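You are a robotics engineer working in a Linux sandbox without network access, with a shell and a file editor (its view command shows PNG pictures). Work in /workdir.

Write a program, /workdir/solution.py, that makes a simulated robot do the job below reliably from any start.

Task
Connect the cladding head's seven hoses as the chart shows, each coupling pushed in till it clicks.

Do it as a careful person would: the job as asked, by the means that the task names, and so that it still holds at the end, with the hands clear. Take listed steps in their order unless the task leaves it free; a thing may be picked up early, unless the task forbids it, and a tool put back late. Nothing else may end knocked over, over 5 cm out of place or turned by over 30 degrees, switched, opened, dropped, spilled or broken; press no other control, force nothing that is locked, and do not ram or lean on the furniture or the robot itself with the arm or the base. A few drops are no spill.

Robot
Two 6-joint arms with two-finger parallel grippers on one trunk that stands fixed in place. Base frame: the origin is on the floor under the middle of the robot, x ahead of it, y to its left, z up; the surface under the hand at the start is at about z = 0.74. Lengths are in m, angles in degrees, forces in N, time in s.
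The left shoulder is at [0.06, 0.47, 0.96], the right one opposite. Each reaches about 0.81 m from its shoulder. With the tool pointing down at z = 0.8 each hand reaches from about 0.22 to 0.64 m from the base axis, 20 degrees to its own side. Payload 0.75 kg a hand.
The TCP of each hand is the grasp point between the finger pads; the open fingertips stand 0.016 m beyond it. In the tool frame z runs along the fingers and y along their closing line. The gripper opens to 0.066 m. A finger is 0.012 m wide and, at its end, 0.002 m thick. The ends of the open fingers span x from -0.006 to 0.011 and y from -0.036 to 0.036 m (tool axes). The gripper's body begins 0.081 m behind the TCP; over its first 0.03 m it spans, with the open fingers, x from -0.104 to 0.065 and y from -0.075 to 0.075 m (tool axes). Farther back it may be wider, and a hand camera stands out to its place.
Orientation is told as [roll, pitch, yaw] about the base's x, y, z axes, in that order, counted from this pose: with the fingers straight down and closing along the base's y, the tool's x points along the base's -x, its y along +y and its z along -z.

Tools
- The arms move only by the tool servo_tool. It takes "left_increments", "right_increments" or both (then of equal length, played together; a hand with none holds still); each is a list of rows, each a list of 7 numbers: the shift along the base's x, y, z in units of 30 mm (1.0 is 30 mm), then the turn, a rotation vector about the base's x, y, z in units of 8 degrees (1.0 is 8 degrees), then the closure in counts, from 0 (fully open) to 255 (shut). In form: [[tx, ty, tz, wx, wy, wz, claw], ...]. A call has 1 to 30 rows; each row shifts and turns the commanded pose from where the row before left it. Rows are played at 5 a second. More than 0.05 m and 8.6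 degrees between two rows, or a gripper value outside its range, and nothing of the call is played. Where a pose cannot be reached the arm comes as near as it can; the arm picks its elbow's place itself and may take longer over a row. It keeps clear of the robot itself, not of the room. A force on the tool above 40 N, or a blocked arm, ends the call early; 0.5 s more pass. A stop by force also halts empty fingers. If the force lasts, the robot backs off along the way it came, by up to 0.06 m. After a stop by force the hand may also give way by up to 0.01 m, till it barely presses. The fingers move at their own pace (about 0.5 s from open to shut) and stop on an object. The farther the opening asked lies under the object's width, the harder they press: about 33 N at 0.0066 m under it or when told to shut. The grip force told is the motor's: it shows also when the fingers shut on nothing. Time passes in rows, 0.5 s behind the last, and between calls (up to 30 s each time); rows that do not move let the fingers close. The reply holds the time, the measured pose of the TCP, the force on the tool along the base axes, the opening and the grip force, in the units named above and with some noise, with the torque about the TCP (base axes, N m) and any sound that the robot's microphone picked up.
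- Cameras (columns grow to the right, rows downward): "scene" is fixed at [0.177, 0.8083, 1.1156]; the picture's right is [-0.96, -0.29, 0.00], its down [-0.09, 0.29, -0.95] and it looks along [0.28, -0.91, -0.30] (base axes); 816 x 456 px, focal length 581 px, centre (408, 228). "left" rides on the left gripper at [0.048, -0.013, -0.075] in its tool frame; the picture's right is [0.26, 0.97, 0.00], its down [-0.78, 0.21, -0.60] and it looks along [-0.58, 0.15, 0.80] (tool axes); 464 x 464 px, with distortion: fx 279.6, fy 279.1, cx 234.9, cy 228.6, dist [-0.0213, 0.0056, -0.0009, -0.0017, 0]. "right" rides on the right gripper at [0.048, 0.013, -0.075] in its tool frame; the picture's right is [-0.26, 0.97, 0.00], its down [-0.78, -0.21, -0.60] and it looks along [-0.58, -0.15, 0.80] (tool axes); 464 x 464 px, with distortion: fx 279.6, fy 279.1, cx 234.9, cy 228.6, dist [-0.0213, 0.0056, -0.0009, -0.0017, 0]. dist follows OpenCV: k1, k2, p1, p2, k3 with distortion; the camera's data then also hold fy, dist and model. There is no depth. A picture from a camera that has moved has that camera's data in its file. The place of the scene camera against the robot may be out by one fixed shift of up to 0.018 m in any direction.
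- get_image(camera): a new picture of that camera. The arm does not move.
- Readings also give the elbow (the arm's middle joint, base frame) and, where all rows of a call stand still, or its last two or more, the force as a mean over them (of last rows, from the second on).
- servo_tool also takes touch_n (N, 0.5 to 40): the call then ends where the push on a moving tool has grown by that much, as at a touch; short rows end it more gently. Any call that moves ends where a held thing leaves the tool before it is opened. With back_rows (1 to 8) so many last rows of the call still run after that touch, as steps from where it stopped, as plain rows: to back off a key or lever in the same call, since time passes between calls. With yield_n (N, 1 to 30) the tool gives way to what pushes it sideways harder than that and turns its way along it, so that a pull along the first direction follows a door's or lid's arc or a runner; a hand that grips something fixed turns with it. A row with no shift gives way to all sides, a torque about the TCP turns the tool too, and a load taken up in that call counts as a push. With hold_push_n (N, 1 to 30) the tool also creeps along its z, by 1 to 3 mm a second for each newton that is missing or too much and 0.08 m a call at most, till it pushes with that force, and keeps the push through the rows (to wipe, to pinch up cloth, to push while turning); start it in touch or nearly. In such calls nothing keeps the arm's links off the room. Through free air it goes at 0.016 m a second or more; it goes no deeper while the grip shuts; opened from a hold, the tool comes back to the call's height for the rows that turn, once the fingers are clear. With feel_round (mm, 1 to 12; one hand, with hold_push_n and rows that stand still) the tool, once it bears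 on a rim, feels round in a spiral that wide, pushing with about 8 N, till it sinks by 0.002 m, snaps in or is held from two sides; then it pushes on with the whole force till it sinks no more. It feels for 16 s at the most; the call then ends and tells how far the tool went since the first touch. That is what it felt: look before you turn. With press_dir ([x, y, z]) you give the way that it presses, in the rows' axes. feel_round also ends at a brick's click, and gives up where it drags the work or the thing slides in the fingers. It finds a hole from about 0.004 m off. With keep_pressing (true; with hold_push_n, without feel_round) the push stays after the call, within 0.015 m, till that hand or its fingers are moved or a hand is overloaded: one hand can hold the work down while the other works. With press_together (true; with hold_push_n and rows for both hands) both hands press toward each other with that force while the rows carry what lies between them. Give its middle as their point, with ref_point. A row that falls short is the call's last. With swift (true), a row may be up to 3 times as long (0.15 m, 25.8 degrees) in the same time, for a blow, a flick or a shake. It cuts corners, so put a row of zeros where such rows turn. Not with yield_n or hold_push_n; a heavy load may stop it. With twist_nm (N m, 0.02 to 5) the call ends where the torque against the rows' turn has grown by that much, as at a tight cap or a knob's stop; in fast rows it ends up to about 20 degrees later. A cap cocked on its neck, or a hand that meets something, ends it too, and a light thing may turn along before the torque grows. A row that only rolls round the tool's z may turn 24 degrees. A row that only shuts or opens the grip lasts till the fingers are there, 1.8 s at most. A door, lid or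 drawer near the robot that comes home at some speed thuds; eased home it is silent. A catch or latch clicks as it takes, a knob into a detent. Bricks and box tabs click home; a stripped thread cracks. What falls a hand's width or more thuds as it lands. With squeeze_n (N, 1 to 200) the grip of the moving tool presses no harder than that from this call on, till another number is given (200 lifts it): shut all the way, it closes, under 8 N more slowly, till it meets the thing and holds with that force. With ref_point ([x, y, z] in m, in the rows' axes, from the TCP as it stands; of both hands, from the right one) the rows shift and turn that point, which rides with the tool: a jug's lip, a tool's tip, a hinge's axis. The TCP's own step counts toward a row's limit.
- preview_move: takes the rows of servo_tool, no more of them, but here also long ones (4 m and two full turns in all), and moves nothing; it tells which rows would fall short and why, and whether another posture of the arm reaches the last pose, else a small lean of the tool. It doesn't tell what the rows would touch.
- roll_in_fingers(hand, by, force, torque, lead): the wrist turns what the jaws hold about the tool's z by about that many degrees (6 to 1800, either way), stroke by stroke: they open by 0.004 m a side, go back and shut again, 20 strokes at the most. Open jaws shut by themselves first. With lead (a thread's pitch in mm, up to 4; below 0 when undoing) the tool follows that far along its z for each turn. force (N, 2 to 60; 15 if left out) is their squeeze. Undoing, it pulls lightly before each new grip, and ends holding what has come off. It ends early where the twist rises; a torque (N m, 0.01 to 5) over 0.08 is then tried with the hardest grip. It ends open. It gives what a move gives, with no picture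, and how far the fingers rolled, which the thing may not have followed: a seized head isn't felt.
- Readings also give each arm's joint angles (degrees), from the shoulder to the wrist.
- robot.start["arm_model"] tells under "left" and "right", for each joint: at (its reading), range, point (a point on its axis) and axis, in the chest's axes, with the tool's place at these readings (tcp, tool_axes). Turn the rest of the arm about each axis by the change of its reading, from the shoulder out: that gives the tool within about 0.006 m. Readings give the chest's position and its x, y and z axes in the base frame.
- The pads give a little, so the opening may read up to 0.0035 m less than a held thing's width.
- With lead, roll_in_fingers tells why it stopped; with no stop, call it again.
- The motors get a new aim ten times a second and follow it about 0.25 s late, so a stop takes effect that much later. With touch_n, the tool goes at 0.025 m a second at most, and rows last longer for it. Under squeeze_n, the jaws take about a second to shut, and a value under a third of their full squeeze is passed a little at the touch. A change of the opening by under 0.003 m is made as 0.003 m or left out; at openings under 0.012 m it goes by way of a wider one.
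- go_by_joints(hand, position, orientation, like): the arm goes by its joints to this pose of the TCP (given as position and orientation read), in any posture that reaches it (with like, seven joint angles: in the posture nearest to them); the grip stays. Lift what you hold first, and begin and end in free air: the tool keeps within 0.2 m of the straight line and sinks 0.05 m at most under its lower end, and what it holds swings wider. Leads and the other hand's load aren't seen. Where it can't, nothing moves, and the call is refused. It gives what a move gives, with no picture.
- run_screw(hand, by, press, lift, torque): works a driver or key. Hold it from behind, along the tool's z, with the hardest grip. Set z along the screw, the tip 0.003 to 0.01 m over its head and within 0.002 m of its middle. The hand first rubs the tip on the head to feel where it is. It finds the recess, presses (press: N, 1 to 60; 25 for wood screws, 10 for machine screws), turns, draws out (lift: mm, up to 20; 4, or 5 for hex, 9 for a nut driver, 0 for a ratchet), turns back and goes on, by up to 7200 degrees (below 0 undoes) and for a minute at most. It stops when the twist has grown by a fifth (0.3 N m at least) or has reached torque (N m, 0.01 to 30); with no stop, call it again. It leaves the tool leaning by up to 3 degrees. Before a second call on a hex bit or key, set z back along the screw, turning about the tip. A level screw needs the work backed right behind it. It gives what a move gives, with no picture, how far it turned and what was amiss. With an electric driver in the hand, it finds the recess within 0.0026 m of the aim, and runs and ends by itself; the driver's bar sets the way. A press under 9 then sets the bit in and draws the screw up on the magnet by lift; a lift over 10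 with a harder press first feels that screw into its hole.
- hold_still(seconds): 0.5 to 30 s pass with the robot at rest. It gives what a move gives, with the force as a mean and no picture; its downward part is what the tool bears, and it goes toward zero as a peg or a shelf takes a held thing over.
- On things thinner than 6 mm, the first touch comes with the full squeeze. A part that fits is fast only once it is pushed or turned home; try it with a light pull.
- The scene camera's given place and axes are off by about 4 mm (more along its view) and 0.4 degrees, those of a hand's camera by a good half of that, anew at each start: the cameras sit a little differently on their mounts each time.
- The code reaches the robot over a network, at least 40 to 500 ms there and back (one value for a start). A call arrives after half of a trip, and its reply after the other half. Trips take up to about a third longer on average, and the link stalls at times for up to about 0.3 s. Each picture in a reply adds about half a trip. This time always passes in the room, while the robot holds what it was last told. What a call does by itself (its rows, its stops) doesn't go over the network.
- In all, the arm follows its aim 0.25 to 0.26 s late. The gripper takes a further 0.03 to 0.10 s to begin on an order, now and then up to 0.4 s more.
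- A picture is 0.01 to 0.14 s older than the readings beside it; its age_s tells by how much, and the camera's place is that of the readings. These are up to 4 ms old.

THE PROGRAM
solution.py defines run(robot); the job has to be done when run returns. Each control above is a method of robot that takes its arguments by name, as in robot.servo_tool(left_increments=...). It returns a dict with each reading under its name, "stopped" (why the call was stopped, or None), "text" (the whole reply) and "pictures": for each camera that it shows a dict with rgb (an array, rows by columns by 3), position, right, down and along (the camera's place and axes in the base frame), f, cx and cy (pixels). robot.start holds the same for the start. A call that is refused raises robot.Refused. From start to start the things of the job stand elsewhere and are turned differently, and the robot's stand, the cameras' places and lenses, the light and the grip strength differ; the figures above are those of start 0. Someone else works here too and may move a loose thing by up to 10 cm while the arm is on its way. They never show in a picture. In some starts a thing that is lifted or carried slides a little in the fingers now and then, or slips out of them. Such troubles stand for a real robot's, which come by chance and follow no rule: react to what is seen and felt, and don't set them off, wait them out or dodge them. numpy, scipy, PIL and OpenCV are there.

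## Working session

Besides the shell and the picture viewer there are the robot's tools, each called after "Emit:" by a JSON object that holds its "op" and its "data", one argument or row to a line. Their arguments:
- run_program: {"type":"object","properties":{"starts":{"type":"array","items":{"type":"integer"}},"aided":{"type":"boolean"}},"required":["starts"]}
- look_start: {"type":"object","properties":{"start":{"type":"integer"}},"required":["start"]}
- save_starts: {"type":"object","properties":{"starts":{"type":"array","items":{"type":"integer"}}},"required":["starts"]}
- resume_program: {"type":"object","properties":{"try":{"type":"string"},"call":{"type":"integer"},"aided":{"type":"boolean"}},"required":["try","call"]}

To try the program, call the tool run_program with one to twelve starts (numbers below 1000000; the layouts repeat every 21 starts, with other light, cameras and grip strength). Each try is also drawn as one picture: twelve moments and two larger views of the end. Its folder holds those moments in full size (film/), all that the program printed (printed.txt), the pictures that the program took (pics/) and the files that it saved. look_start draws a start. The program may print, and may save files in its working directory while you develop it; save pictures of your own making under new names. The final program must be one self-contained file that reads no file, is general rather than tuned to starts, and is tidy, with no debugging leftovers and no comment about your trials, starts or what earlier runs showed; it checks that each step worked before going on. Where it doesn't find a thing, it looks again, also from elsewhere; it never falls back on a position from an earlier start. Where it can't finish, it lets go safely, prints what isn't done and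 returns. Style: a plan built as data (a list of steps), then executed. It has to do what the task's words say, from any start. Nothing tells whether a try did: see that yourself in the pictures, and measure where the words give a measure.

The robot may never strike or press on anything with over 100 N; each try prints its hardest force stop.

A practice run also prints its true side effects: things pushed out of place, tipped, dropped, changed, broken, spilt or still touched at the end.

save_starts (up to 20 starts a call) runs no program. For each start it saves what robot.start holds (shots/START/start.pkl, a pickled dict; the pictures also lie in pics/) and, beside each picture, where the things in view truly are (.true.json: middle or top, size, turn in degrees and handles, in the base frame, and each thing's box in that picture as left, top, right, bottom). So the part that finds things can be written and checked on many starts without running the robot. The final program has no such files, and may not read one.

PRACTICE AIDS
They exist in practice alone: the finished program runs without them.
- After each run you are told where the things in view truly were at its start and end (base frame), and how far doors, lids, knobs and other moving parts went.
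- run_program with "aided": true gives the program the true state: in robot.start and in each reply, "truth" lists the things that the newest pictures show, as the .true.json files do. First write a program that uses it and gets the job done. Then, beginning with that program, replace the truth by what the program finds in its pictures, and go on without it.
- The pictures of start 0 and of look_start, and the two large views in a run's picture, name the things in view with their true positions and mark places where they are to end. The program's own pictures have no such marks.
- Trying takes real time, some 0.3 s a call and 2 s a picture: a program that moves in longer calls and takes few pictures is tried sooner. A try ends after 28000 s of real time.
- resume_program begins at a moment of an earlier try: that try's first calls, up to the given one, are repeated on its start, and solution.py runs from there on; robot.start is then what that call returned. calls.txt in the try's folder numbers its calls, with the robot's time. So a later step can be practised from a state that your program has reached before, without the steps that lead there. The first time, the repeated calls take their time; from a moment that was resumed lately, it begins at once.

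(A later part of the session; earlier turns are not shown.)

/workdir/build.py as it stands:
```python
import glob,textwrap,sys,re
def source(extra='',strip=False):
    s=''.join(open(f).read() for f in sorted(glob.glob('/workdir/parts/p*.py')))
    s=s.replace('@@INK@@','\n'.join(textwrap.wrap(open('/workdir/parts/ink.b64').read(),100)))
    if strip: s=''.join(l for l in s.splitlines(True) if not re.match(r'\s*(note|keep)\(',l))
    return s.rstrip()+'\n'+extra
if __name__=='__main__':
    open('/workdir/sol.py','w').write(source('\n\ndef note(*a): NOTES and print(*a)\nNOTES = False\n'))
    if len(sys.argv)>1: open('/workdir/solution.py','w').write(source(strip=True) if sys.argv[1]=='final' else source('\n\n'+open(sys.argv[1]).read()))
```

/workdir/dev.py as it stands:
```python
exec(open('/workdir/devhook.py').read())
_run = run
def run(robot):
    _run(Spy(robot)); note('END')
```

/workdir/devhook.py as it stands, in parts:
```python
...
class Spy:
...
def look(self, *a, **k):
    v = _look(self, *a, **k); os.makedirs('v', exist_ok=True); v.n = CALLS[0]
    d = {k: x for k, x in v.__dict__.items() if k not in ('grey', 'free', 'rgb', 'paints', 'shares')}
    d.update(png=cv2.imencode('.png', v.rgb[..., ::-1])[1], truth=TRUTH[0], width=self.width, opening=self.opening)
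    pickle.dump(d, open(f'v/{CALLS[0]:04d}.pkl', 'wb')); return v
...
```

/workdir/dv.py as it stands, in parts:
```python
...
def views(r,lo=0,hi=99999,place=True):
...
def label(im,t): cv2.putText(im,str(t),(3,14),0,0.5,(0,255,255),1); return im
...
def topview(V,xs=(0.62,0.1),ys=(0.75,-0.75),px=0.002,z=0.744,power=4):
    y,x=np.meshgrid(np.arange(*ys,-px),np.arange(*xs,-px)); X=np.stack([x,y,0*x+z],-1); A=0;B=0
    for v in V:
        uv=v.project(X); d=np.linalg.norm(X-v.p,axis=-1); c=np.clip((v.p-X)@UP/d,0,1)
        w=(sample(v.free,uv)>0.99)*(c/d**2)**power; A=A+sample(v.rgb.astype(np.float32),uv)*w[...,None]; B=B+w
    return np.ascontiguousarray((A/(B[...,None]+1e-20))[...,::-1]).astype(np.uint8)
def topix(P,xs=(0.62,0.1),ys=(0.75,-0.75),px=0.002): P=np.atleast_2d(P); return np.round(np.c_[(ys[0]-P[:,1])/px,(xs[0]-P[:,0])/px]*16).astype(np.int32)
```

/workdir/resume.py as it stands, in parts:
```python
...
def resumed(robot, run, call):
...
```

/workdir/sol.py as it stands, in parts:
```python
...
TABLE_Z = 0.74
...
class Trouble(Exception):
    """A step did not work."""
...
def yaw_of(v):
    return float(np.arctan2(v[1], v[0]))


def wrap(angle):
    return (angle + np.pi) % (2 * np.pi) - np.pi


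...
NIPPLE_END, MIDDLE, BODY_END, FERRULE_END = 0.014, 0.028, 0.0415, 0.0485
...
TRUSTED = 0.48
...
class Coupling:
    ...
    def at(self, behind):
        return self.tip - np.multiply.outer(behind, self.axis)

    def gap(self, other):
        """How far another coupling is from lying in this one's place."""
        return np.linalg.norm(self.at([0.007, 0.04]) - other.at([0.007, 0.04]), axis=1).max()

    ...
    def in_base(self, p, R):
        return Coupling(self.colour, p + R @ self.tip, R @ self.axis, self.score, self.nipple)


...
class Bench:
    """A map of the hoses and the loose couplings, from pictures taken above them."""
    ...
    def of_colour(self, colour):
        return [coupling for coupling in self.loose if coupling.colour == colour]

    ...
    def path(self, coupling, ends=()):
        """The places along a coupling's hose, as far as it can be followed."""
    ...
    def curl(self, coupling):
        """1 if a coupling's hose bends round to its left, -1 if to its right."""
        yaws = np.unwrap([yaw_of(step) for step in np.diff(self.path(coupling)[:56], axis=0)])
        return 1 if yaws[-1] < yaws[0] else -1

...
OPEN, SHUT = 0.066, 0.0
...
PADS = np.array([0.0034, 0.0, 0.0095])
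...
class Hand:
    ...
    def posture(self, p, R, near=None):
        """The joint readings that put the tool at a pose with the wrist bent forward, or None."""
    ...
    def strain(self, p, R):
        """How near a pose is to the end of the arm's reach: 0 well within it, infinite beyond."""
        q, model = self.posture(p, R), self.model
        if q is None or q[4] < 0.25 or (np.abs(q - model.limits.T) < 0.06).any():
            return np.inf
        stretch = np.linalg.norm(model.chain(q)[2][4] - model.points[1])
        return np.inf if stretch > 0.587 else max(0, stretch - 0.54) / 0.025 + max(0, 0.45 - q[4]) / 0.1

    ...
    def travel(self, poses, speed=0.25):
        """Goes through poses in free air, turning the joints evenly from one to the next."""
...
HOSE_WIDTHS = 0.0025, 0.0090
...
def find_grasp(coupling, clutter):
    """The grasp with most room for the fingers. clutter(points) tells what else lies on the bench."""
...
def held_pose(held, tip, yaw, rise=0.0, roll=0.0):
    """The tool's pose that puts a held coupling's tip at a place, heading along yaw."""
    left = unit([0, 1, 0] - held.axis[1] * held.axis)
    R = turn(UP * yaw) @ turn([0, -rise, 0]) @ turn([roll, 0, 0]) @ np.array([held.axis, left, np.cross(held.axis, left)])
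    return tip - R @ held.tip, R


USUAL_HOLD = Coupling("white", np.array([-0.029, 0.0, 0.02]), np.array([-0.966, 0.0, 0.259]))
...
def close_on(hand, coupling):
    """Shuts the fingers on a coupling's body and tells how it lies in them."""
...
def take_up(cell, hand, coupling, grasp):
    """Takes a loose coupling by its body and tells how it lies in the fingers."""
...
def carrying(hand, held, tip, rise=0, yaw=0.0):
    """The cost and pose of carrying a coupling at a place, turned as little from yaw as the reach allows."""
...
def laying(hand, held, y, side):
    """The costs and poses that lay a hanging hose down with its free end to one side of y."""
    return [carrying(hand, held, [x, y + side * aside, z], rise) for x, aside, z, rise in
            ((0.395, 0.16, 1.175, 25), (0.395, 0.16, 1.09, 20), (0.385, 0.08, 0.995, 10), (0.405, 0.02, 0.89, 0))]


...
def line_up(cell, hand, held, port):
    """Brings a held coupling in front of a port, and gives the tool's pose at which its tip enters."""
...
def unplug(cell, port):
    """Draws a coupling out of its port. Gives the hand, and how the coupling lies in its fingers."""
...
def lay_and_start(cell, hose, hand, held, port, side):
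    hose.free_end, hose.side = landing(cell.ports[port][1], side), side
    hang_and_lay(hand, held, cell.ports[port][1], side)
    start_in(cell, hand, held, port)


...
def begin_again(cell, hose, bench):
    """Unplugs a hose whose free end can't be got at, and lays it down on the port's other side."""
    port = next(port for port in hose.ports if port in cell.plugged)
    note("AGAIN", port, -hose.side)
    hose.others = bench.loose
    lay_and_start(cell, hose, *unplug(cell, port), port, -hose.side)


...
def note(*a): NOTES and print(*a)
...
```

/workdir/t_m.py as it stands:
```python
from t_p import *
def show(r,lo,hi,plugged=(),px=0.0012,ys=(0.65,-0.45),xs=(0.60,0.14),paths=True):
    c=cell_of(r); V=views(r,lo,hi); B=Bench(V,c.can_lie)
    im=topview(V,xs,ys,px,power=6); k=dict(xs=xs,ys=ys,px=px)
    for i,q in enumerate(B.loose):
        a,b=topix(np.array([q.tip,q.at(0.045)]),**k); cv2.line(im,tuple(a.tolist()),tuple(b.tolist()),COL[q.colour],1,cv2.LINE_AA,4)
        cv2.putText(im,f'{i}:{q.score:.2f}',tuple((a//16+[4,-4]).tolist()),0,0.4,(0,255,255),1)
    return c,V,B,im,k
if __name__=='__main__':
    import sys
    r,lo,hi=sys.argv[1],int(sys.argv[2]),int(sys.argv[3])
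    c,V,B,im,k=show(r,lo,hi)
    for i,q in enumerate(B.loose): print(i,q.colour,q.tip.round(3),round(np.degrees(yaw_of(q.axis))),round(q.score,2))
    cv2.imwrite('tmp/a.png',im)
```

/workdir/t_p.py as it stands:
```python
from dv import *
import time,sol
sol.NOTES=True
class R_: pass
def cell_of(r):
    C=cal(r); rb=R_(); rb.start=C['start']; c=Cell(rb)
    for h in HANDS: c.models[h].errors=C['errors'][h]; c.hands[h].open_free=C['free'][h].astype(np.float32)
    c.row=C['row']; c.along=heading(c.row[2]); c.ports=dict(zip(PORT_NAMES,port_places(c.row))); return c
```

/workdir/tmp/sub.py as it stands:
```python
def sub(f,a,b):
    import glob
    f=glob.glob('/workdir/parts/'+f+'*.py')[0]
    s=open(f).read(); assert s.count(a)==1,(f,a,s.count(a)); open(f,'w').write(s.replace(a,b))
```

View /workdir/tmp/a.png

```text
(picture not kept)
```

```bash
cd /workdir && grep -E "FIRST|SECOND|TROUBLE|PLUGGED|mates|AGAIN|pop|take |held " runs/025_start4/notes.txt | cut -c1-150; cat t_land.py t_curl.py | head -70
```

```text
[635 675s 727r] mates [([0.507, 0.318], 37.6, 23.6)] 1
[635 675s 727r] TROUBLE the hose's free end can't be taken up
[659 694s 743r] mates [] 0
[659 694s 743r] AGAIN 3 1
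[665 702s 749r]    held 0.0125 [-28.9  -0.6  16.6] [-0.967  0.004  0.256] 0.21 0.0
[665 702s 749r] TROUBLE the coupling can't be made out in the fingers
[667 705s 758r]    >> None ['heard: pop']
[699 736s 785r] FIRST white 3 left side -1 curl -1 giver left cost 0.6 at [0.4159 0.194  0.7465] of 3
[703 740s 788r] take left white [0.4159 0.1939 0.7474] -44 slope 0.0 score 0.83 hold 0.022 0.009 0.015
[709 746s 800r]    held 0.0125 [-19.5  -1.   16.6] [-0.965 -0.021  0.263] 0.55 0.77
[741 780s 863r] PLUGGED 3
[767 802s 882r] mates [([0.527, 0.295], 19.1, 13.1)] 1
[767 802s 882r] AGAIN 3 1
[774 812s 888r]    held 0.0125 [-29.6  -0.1  17.1] [-0.966  0.015  0.26 ] 0.21 0.0
[774 812s 888r] TROUBLE the coupling can't be made out in the fingers
[776 816s 896r]    >> None ['heard: pop']
[822 858s 931r] FIRST white 3 left side -1 curl -1 giver left cost 0.2 at [0.4315 0.2203 0.7473] of 3
[826 865s 936r] TROUBLE the coupling is no longer where it lay
[852 890s 955r] FIRST white 3 left side -1 curl -1 giver left cost 2.0 at [0.4351 0.216  0.7472] of 3
[857 898s 960r] take left white [0.437  0.2146 0.7473] -34 slope 0.0 score 0.63 hold 0.022 0.01 0.015
[863 903s 969r]    held 0.0125 [-16.6  -0.5  16. ] [-0.965 -0.013  0.263] 0.65 0.63
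[894 936s 1025r] PLUGGED 3
[920 958s 1043r] mates [([0.526, 0.294], 23.1, 17.1)] 1
[920 958s 1043r] AGAIN 3 1
[927 968s 1049r]    held 0.0125 [-28.6  -0.3  17.4] [-0.966  0.01   0.258] 0.21 0.0
[927 968s 1049r] TROUBLE the coupling can't be made out in the fingers
[928 970s 1051r]    >> None ['heard: pop']
[975 1012s 1089r] FIRST white 3 left side -1 curl -1 giver left cost -1.0 at [0.4004 0.2901 0.7467] of 2
[979 1018s 1093r] take left white [0.4006 0.2897 0.747 ] 34 slope -0.0 score 0.92 hold 0.03 0.015 0.015
[985 1023s 1096r]    held 0.0125 [-29.2  -0.5  20.4] [-0.965  0.001  0.262] 0.8 0.91
[1017 1057s 1148r] PLUGGED 3
[1043 1079s 1166r] mates [([0.337, 0.118], 15.8, 13.2)] 1
[1043 1079s 1166r] SECOND white A left giver left cost 4.0 at [0.3366 0.1181 0.7474] -111
[1048 1089s 1172r] take left white [0.3366 0.1168 0.7471] -111 slope -0.0 score 0.74 hold 0.03 0.009 0.015
[1054 1095s 1179r]    held 0.0125 [-28.3  -0.4  22.7] [-0.964  0.006  0.267] 0.63 0.75
[1086 1129s 1233r] PLUGGED A
import sys,re,glob,pickle,numpy as np
from sol import *
rows=[]
for d in sorted(sum([glob.glob(f'/workdir/runs/{a}*') for a in sys.argv[1:]],[])):
    try: P=dict(zip(PORT_NAMES,port_places(pickle.load(open(d+'/cal.pkl','rb'))['row'])))
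    except Exception: continue
    f=None
    for l in open(d+'/notes.txt'):
        m=re.search(r'FIRST (\w+) (\w+) (\w+) side (\S+) curl (\S+)',l)
        if m: f=m
        m=re.search(r'SECOND .* at \[([^\]]*)\] (\S+)',l)
        if m and f:
            t=[float(x) for x in m[1].split()]; s=int(f[4])
            rows.append((s==int(f[5]),round(t[0],3),round(s*(t[1]-P[f[2]][1]),3),s*int(m[2]),d[-7:].strip('_star'),f[2],f[3][0],s)); f=None
A=[r for r in rows if r[0]]; print(len(A),len(rows)); print(np.percentile([r[1:4] for r in A],[0,10,50,90,100],axis=0))
for r in sorted(rows):
    if not r[0] or r[1]>0.35 or r[2]<0.1: print(*r)
import sys,re,collections
from t_m import *
N=collections.Counter()
for d in sorted(sum([glob.glob(f'/workdir/runs/{a}*') for a in sys.argv[1:]],[])):
    c=cell_of(d); f=None
    for l in open(d+'/notes.txt'):
        m=re.search(r'SURVEY (.*)',l)
        if m: S=eval(m[1])
        m=re.search(r'FIRST (\w+) (\w+) (\w+) side (\S+) curl (\S+) giver (\w+).* at \[([^\]]*)\]',l)
        if m: f=m,S
        m=re.search(r'SECOND .* at \[([^\]]*)\] (\S+)',l)
        if m and f:
            t=np.array(m[1].split(),float); side=int(f[0][4]); dy=side*(t[1]-c.ports[f[0][2]][1]); good=t[0]<0.4 and dy>0.06
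            B=Bench(views(d,f[1][0],f[1][-1]),c.can_lie); q=min(B.loose,key=lambda q:np.linalg.norm(q.tip-np.array(f[0][7].split(),float)))
            P=B.path(q); e=P[-1]+0.03*unit(P[-1]-P[-3])-q.at(0.02)[:2]; off=side*(q.axis[0]*e[1]-q.axis[1]*e[0])
            N[len(P)>60,off>0,good]+=1
            if off<0.012 or not good or len(P)<60: print(d[-7:],f[0][2],len(P),'off',round(off,3),'dist',round(np.linalg.norm(e),3),'landed',round(t[0],2),round(dy,2))
            f=None
print(N)
```

```bash
cd /workdir && cat > tmp/edit3.py <<'E'
from sub import sub
sub('p70','''    if held.score < 0.25 and held.nipple < 0.5:
        raise Trouble("the coupling can't be made out in the fingers")
    return held
''','''    return held
''')
sub('p70','''    held = close_on(hand, coupling)
''','''    held = close_on(hand, coupling)
    if held.score < 0.25 and held.nipple < 0.5:
        raise Trouble("the coupling can't be made out in the fingers")
''')
sub('p70','''    if hand.opening == SHUT and hand.width > HOSE_WIDTHS[1] and hand.p[2] > TABLE_Z + 0.03:
''','''    carries = hand.opening == SHUT and hand.width > HOSE_WIDTHS[1] and hand.p[2] > TABLE_Z + 0.03
    if carries and not any(cell.at_port(hand, port) for port in cell.plugged):
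''')
sub('p60','''    def survey(self''','''    def at_port(self, hand, port):
        """Whether a hand's fingers are round the coupling that sits in a port."""
        return np.linalg.norm(hand.p + hand.R @ PADS - self.plugged[port].at(0.035)) < 0.022

    def survey(self''')
sub('p90','''if np.linalg.norm(hand.p - cell.plugged[port].at(MIDDLE)) < 0.025]''','''if cell.at_port(hand, port)]''')
E
python3 tmp/edit3.py; cat > tmp/dev_x.py <<'E'
exec(open('/workdir/devhook.py').read())
exec(open('/workdir/resume.py').read())
def run(robot):
    spy = Spy(robot); cell, plan = resumed(spy, '022_start4', 564)
    hose = next(h for h in cell.hoses if '3' in h.ports)
    bench = cell.survey(); eye = cell.hands['right']; hand = cell.hands['left']
    coupling = min(bench.of_colour('white'), key=lambda c: np.linalg.norm(c.tip - [0.4827, -0.0817, 0.747]))
    held = take_up(cell, hand, coupling, find_grasp(coupling, bench.clutter))
    n = [0]
    def shot():
        cv2.imwrite(f'x{n[0]:02d}.png', spy.get_image(camera='scene')['pictures']['scene']['rgb'][..., ::-1]); n[0] += 1
    y, side = cell.ports['3'][1], -1
    x0, y0, _ = held.in_base(hand.p, hand.R).tip
    inward = hand.side * max(hand.side * y0, 0.06)
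    way = [carrying(hand, held, [(x0 + 0.4) / 2, (y0 + inward) / 2, 0.97], 10), carrying(hand, held, [0.4, inward, 1.175], 25)]
    for pose in way + laying(hand, held, y, side):
        hand.travel([pose[1:]], speed=0.16); shot()
    line_up(cell, hand, held, '3'); shot()
E
python3 build.py tmp/dev_x.py
```

```text
(no output)
```

Emit:
{"op": "resume_program", "data": {
  "try": "022_start4",
  "call": 564,
  "aided": true
}}

```text
start 4: the program ran to its end; ended at 639 s after 41 calls; force stops 0; side effects: hs white b is still touched; picture: runs/026_start4/film.png
truly, at the start (base frame, m): white hose middle [0.289, 0.357, 0.744]; white hose coupling middle [0.415, 0.352, 0.747], turned -105.0 degrees; white hose coupling middle [0.401, 0.299, 0.747], turned -105.0 degrees; white hose middle [0.384, 0.165, 0.744]; white hose coupling middle [0.491, 0.232, 0.747], turned -70.0 degrees; white hose coupling middle [0.509, 0.181, 0.747], turned -70.0 degrees; white hose middle [0.339, -0.072, 0.748]; white hose coupling middle [0.464, -0.051, 0.747], turned 106.0 degrees; white hose coupling middle [0.453, -0.074, 0.749], turned 75.0 degrees; white hose middle [0.294, -0.164, 0.744]; white hose coupling middle [0.418, -0.18, 0.747], turned -110.0 degrees; white hose coupling middle [0.4, -0.231, 0.747], turned -110.0 degrees; blue hose middle [0.384, -0.161, 0.745]; blue hose coupling middle [0.506, -0.133, 0.747], turned -93.0 degrees; blue hose coupling middle [0.503, -0.187, 0.747], turned -93.0 degrees; red hose middle [0.371, -0.42, 0.744]
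truly, at the end (base frame, m): white hose middle [0.428, 0.198, 0.761]; white hose coupling middle [0.533, 0.32, 0.778], turned -89.0 degrees; white hose middle [0.437, 0.141, 0.76]; white hose coupling middle [0.533, 0.282, 0.778], turned -88.0 degrees; white hose coupling middle [0.533, 0.001, 0.778], turned -92.0 degrees; white hose middle [0.392, 0.223, 0.77]; white hose coupling middle [0.481, 0.293, 0.751], turned 145.0 degrees; white hose coupling middle [0.508, 0.244, 0.776], turned 90.0 degrees; white hose middle [0.416, 0.122, 0.762]; white hose coupling middle [0.533, 0.206, 0.778], turned -90.0 degrees; white hose coupling middle [0.532, 0.038, 0.778], turned -91.0 degrees; blue hose middle [0.335, -0.178, 0.744]; blue hose coupling middle [0.449, -0.136, 0.747], turned -89.0 degrees; blue hose coupling middle [0.459, -0.184, 0.747], turned -82.0 degrees; red hose middle [0.371, -0.42, 0.744]; red hose coupling middle [0.469, -0.34, 0.747], turned -63.0 degrees
```

```bash
cd /workdir && python3 -c "
import cv2,glob,numpy as np
ims=[cv2.imread(f) for f in sorted(glob.glob('runs/026_start4/x*.png'))]; print(len(ims),ims[0].shape)
h,w=ims[0].shape[:2]
ims=[cv2.resize(i[int(h*.2):int(h*.85),int(w*.2):int(w*.62)],(370,320),interpolation=cv2.INTER_CUBIC) for i in ims]; ims+=[ims[0]*0]*(-len(ims)%4)
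cv2.imwrite('tmp/a.png',np.vstack([np.hstack(ims[i:i+4]) for i in range(0,len(ims),4)]))"
```

```text
7 (456, 816, 3)
```

View /workdir/tmp/a.png

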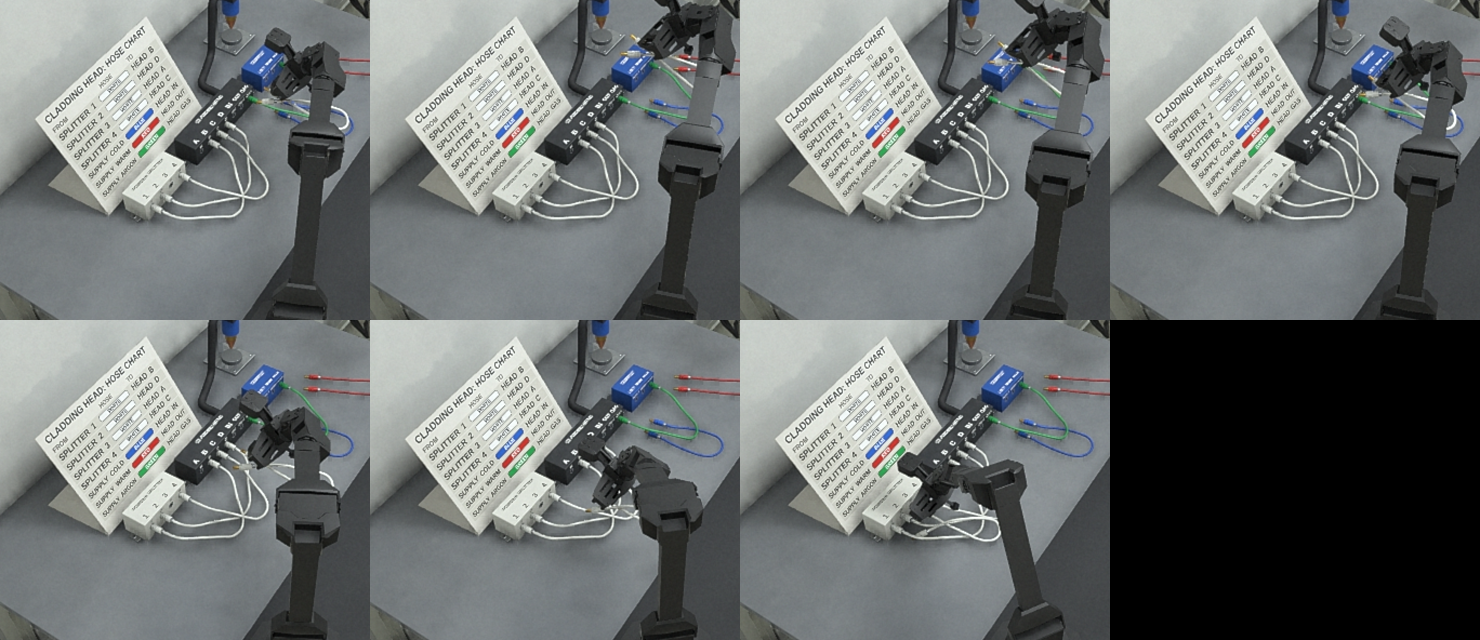

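```bash
cd /workdir && python3 -c "
import cv2,glob,numpy as np
F=sorted(glob.glob('runs/026_start4/x*.png'))
ims=[cv2.resize(cv2.imread(f)[80:230,350:520],(453,400),interpolation=cv2.INTER_CUBIC) for f in F[:3]]
cv2.imwrite('tmp/a.png',np.hstack(ims))"
```

```text
(no output)
```

View /workdir/tmp/a.png

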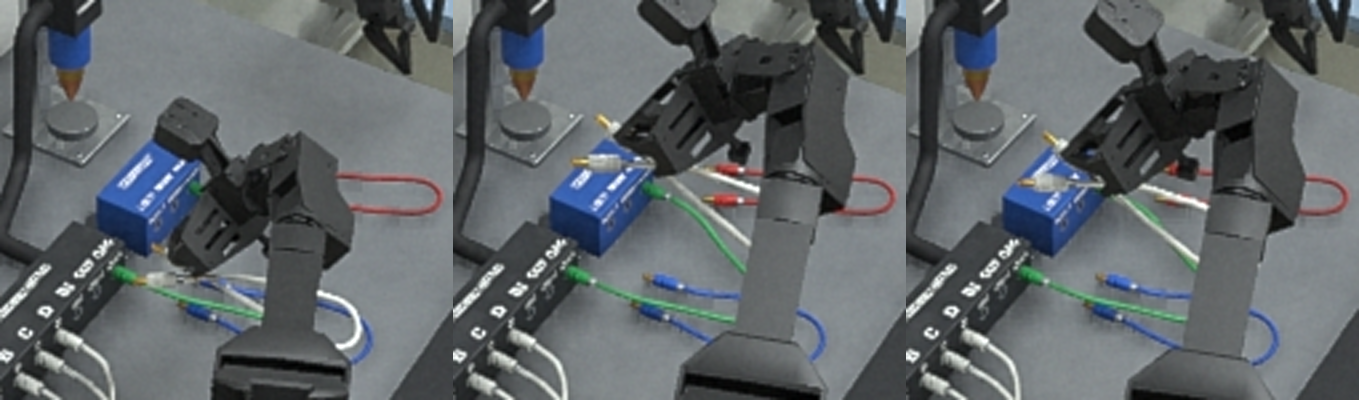

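```bash
cd /workdir && cat > tmp/t10.py <<'E'
import sys; sys.path.insert(0,'/workdir')
from t_m import *
c=cell_of('022_start4'); h=c.hands['left']
for tip in ([0.4,0.1,1.175],[0.4,0.3,1.175],[0.45,0.2,1.2],[0.4,0.45,1.175],[0.36,0.2,1.1]):
    print(tip)
    for rise in (0,25,40,55,70):
        print('  ',rise,[round(float(h.strain(*held_pose(USUAL_HOLD,np.array(tip),0,np.radians(rise),np.radians(roll)))),1) for roll in (-75,-60,-45,-30,0,30,45,60,75)])
E
python3 tmp/t10.py
```

```text
[0.4, 0.1, 1.175]
   0 [0.0, 0.0, 0.0, 0.0, inf, inf, inf, inf, inf]
   25 [0.0, 0.0, 0.0, 0.0, 0.3, inf, inf, inf, inf]
   40 [0.0, 1.2, 1.3, 0.0, 0.0, 1.6, inf, inf, inf]
   55 [0.0, 0.2, inf, 0.0, 0.0, 0.5, inf, inf, inf]
   70 [0.0, 0.0, inf, 0.0, 0.0, 0.0, 1.4, inf, inf]
[0.4, 0.3, 1.175]
   0 [0.0, 0.0, 0.0, 0.0, 0.0, 0.0, inf, inf, inf]
   25 [0.0, 0.0, 0.0, 0.0, 0.0, 0.0, 0.0, 0.0, inf]
   40 [0.0, 0.0, 0.0, 0.0, 0.0, 0.0, 0.0, 0.0, inf]
   55 [0.0, 0.0, 0.0, 1.9, 0.0, 0.0, 0.0, 0.0, inf]
   70 [0.0, 0.0, 0.0, 1.5, 0.0, 0.0, 0.0, 0.0, inf]
[0.45, 0.2, 1.2]
   0 [0.0, 0.0, 0.0, 0.1, inf, inf, inf, inf, inf]
   25 [0.0, 0.0, 0.0, 0.0, 0.0, 1.3, inf, inf, inf]
   40 [0.0, 0.0, 0.0, 0.0, 0.0, 0.0, 0.8, inf, inf]
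   55 [0.0, 0.0, 1.4, 1.5, 0.0, 0.0, 0.0, 1.0, inf]
   70 [0.0, 0.0, 0.0, 0.8, 0.0, 0.0, 0.0, 0.6, inf]
[0.4, 0.45, 1.175]
   0 [0.0, 0.0, 0.0, 0.0, 0.0, 0.0, 0.0, 0.0, 0.0]
   25 [0.0, 0.0, 0.0, 0.0, 0.0, 0.0, 0.0, 0.0, 0.0]
   40 [0.0, 0.0, 0.0, 0.0, 0.0, 0.0, 0.0, 0.0, 0.0]
   55 [0.0, 0.0, 0.0, 0.0, 0.0, 0.0, 0.0, 0.0, 0.0]
   70 [0.0, 0.0, 0.0, 0.0, inf, 0.0, 0.0, 0.0, 0.0]
[0.36, 0.2, 1.1]
   0 [0.0, 0.0, 0.0, 0.0, 0.0, 0.0, inf, inf, inf]
   25 [0.0, 0.0, 0.0, 0.0, 0.0, 0.0, 0.0, inf, inf]
   40 [0.0, 0.0, inf, 0.0, 0.0, 0.0, 0.0, inf, inf]
   55 [0.0, 0.0, inf, 0.0, 0.0, 0.0, 0.0, inf, inf]
   70 [0.0, 0.0, inf, 0.0, 0.0, 0.0, 0.0, inf, inf]
```

```bash
cd /workdir && cat > tmp/dev_x.py <<'E'
exec(open('/workdir/devhook.py').read())
exec(open('/workdir/resume.py').read())
def run(robot):
    spy = Spy(robot); cell, plan = resumed(spy, '022_start4', 564)
    bench = cell.survey(); hand = cell.hands['left']
    coupling = min(bench.of_colour('white'), key=lambda c: np.linalg.norm(c.tip - [0.4827, -0.0817, 0.747]))
    held = take_up(cell, hand, coupling, find_grasp(coupling, bench.clutter))
    n = [0]
    def shot():
        cv2.imwrite(f'x{n[0]:02d}.png', spy.get_image(camera='scene')['pictures']['scene']['rgb'][..., ::-1])
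        cv2.imwrite(f'h{n[0]:02d}.png', hand.look().rgb[..., ::-1]); n[0] += 1
    x0, y0, _ = held.in_base(hand.p, hand.R).tip
    inward = hand.side * max(hand.side * y0, 0.06)
    way = [carrying(hand, held, [(x0 + 0.4) / 2, (y0 + inward) / 2, 0.97], 10), carrying(hand, held, [0.4, inward, 1.175], 25)]
    hand.travel([p[1:] for p in way], speed=0.18); shot()
    for rise, roll in ((55, 0), (25, -60), (25, 60), (25, 0)):
        hand.travel([held_pose(held, np.array([0.4, 0.4, 1.19]), 0, np.radians(rise), np.radians(roll))], speed=0.18); shot()
E
python3 build.py tmp/dev_x.py; cat > tmp/t11.py <<'E'
import cv2,glob,numpy as np,sys
d=glob.glob(f'/workdir/runs/{sys.argv[1]}*')[0]
A=[cv2.resize(cv2.imread(f)[40:400,200:560],(290,290),interpolation=cv2.INTER_AREA) for f in sorted(glob.glob(d+'/x*.png'))]
B=[cv2.resize(cv2.imread(f),(290,290),interpolation=cv2.INTER_AREA) for f in sorted(glob.glob(d+'/h*.png'))]
cv2.imwrite('/workdir/tmp/a.png',np.vstack([np.hstack(A),np.hstack(B)]))
E
```

```text
(no output)
```

Emit:
{"op": "resume_program", "data": {
  "try": "022_start4",
  "call": 564,
  "aided": true
}}

```text
start 4: the program ran to its end; ended at 647 s after 37 calls; force stops 0; side effects: hs white b is still touched; picture: runs/027_start4/film.png
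truly, at the start (base frame, m): white hose middle [0.289, 0.357, 0.744]; white hose coupling middle [0.415, 0.352, 0.747], turned -105.0 degrees; white hose coupling middle [0.401, 0.299, 0.747], turned -105.0 degrees; white hose middle [0.384, 0.165, 0.744]; white hose coupling middle [0.491, 0.232, 0.747], turned -70.0 degrees; white hose coupling middle [0.509, 0.181, 0.747], turned -70.0 degrees; white hose middle [0.339, -0.072, 0.748]; white hose coupling middle [0.464, -0.051, 0.747], turned 106.0 degrees; white hose coupling middle [0.453, -0.074, 0.749], turned 75.0 degrees; white hose middle [0.294, -0.164, 0.744]; white hose coupling middle [0.418, -0.18, 0.747], turned -110.0 degrees; white hose coupling middle [0.4, -0.231, 0.747], turned -110.0 degrees; blue hose middle [0.384, -0.161, 0.745]; blue hose coupling middle [0.506, -0.133, 0.747], turned -93.0 degrees; blue hose coupling middle [0.503, -0.187, 0.747], turned -93.0 degrees; red hose middle [0.371, -0.42, 0.744]
truly, at the end (base frame, m): white hose middle [0.428, 0.198, 0.761]; white hose coupling middle [0.533, 0.32, 0.778], turned -89.0 degrees; white hose middle [0.437, 0.141, 0.76]; white hose coupling middle [0.533, 0.282, 0.778], turned -88.0 degrees; white hose middle [0.282, 0.416, 1.008]; white hose coupling middle [0.27, 0.376, 0.802], turned -73.0 degrees; white hose coupling middle [0.37, 0.406, 1.184], turned 95.0 degrees; white hose middle [0.416, 0.122, 0.762]; white hose coupling middle [0.533, 0.206, 0.778], turned -90.0 degrees; blue hose middle [0.335, -0.178, 0.744]; blue hose coupling middle [0.449, -0.136, 0.747], turned -89.0 degrees; blue hose coupling middle [0.459, -0.184, 0.747], turned -82.0 degrees; red hose middle [0.371, -0.42, 0.744]; red hose coupling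 middle [0.469, -0.34, 0.747], turned -63.0 degrees; red hose coupling middle [0.493, -0.388, 0.747], turned -63.0 degrees; green hose middle [0.416, -0.197, 0.764]
```

```bash
cd /workdir && python3 tmp/t11.py 027
```

```text
(no output)
```

View /workdir/tmp/a.png

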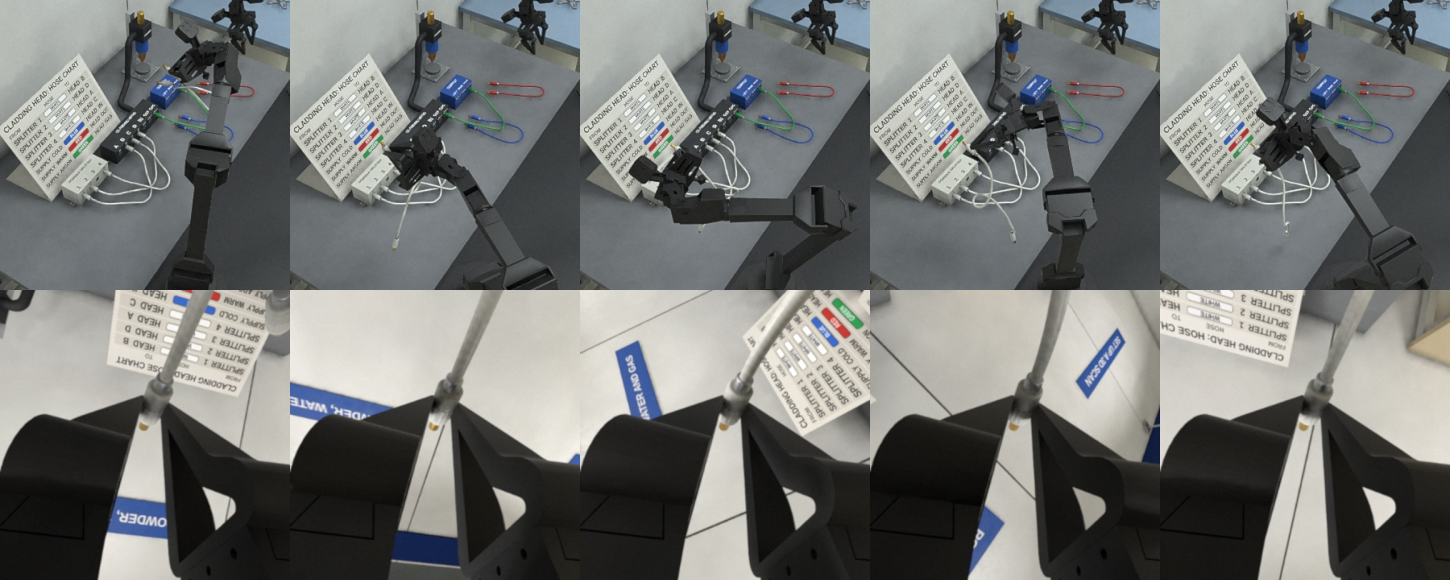

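```bash
cd /workdir && cat > tmp/edit4.py <<'E'
from sub import sub
sub('p70','''    """Lifts a whole hose off the bench by one end, and lays its other end down to one side of y."""
''','''    """Lifts a whole hose off the bench by one end, and lays its other end down to one side of y.

    At the top the held end is tipped up steeply, so that an end which lies across it slides off."""
''')
sub('p70','''           carrying(hand, held, [0.4, inward, 1.175], 25)]
''','''           carrying(hand, held, [0.4, inward, 1.175], 25), carrying(hand, held, [0.4, inward, 1.21], 60)]
''')
sub('p90','''def begin_again(cell, hose, bench):
    """Unplugs a hose whose free end can't be got at, and lays it down on the port's other side."""
    port = next(port for port in hose.ports if port in cell.plugged)
    note("AGAIN", port, -hose.side)
    hose.others = bench.loose
    lay_and_start(cell, hose, *unplug(cell, port), port, -hose.side)
''','''def begin_again(cell, hose, bench, side):
    """Unplugs a hose whose free end can't be got at, and lays it down anew."""
    port = next(port for port in hose.ports if port in cell.plugged)
    note("AGAIN", port, side)
    hose.others = bench.loose
    lay_and_start(cell, hose, *unplug(cell, port), port, side)
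''')
sub('p90','begin_again(cell, hose, bench)\n','begin_again(cell, hose, bench, hose.side if attempt == 1 else -hose.side)\n')
E
python3 tmp/edit4.py; python3 build.py; cat > tmp/t12.py <<'E'
import sys,re; sys.path.insert(0,'/workdir')
from t_m import *
import sol; sol.NOTES=False
c=cell_of('022_start4'); h=c.hands['left']
for y in (0.06,0.1,0.2,0.3,0.4,0.5):
    out=[]
    for z,rise in ((1.175,25),(1.21,60)):
        cost,p,R=carrying(h,USUAL_HOLD,[0.4,y,z],rise); out.append((round(float(cost),1),np.degrees(h.posture(p,R)).round()))
    print(y,*out)
ims=[]
for d in sorted(glob.glob('/workdir/runs/022*'))+['/workdir/runs/025_start4']:
    c=cell_of(d); S=[eval(l.split('SURVEY')[1]) for l in open(d+'/notes.txt') if 'SURVEY' in l]
    for s in ([S[0]] if '022' in d else [S[2],S[4],S[7]]):
        V=views(d,s[0],s[-1]); B=Bench(V,c.can_lie)
        for a,b in itertools.combinations([q for q in B.loose if q.score>TRUSTED],2):
            if a.colour==b.colour and a.gap(b)<0.08 and min(B.way(a,b)[0],B.way(b,a)[0])<20:
                ang=np.degrees(wrap(yaw_of(b.axis)-yaw_of(a.axis)))
                if abs(ang)>10 or B.curl(a)==B.curl(b):
                    m=(a.at(0.1)+b.at(0.1))/2; k=dict(xs=(m[0]+0.14,m[0]-0.18),ys=(m[1]+0.11,m[1]-0.11),px=0.0011)
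                    im=cv2.resize(topview(V,power=6,**k),(200,290))
                    for q in (a,b): cv2.putText(im,f'{B.curl(q):+d}',tuple((topix(q.tip,**k)[0]//16-[12,4]).tolist()),0,0.45,(0,255,255),1)
                    ims.append(label(im,d[-7:]+f' {ang:.0f}'))
ims+=[ims[0]*0]*(-len(ims)%7)
cv2.imwrite('tmp/a.png',np.vstack([np.hstack(ims[i:i+7]) for i in range(0,len(ims),7)]))
E
python3 tmp/t12.py
```

```text
0.06 (1.0, array([ 62.,   9.,  67., -26.,  75.,  64.])) (0.0, array([ 72.,  13.,  77., -72.,  78.,  86.]))
0.1 (0.3, array([ 63.,  12.,  62., -33.,  90.,  61.])) (0.0, array([ 71.,   6.,  87., -73.,  75.,  89.]))
0.2 (0.0, array([ 55.,  -6.,  84., -31.,  82.,  58.])) (0.0, array([ 65., -12., 107., -74.,  69.,  90.]))
0.3 (0.0, array([ 43., -20.,  98., -25.,  76.,  46.])) (0.0, array([ 53., -29., 121., -71.,  59.,  83.]))
0.4 (0.0, array([ 20., -30., 106., -12.,  71.,  24.])) (0.0, array([ 29., -43., 129., -55.,  38.,  61.]))
0.5 (0.0, array([-11., -32., 107.,   9.,  69.,  -9.])) (0.0, array([-15., -46., 131.,  37.,  28., -35.]))
```

View /workdir/tmp/a.png

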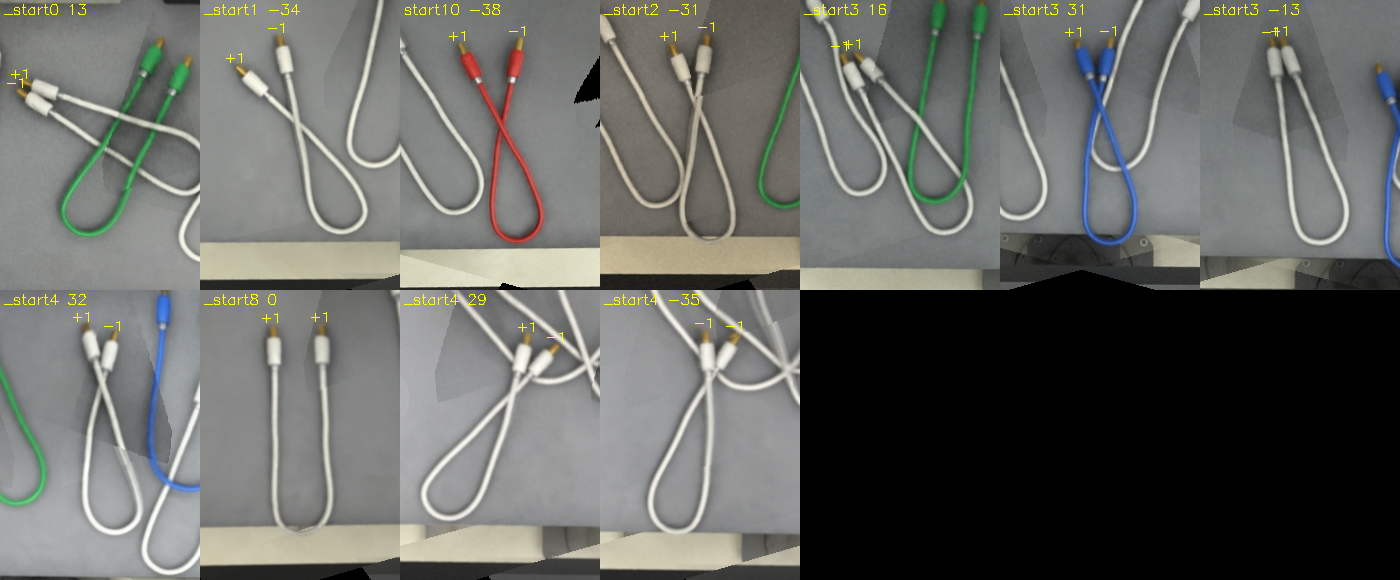

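```bash
cd /workdir && cat > tmp/edit5.py <<'E'
from sub import sub
sub('p45','''        yaws = np.unwrap([yaw_of(step) for step in np.diff(self.path(coupling)[:56], axis=0)])
        return 1 if yaws[-1] < yaws[0] else -1
''','''        return 1 if cv2.contourArea(self.path(coupling).astype(np.float32), oriented=True) < 0 else -1
''')
E
cp sol.py tmp/sol_old.py; python3 tmp/edit5.py; python3 build.py dev.py; cat > tmp/t13.py <<'E'
import sys,re; sys.path.insert(0,'/workdir')
from t_m import *
import sol; sol.NOTES=False
n=0
for d in sorted(glob.glob('/workdir/runs/022*')):
    c=cell_of(d); s=[eval(l.split('SURVEY')[1]) for l in open(d+'/notes.txt') if 'SURVEY' in l][0]
    B=Bench(views(d,s[0],s[-1]),c.can_lie)
    for q in B.loose:
        yaws = np.unwrap([yaw_of(step) for step in np.diff(B.path(q)[:56], axis=0)]); old=1 if yaws[-1] < yaws[0] else -1; n+=1
        if old!=B.curl(q): print(d[-7:],q.colour,q.tip.round(3),round(q.score,2),old,B.curl(q),len(B.path(q)))
print(n)
E
python3 tmp/t13.py
```

```text
168
```

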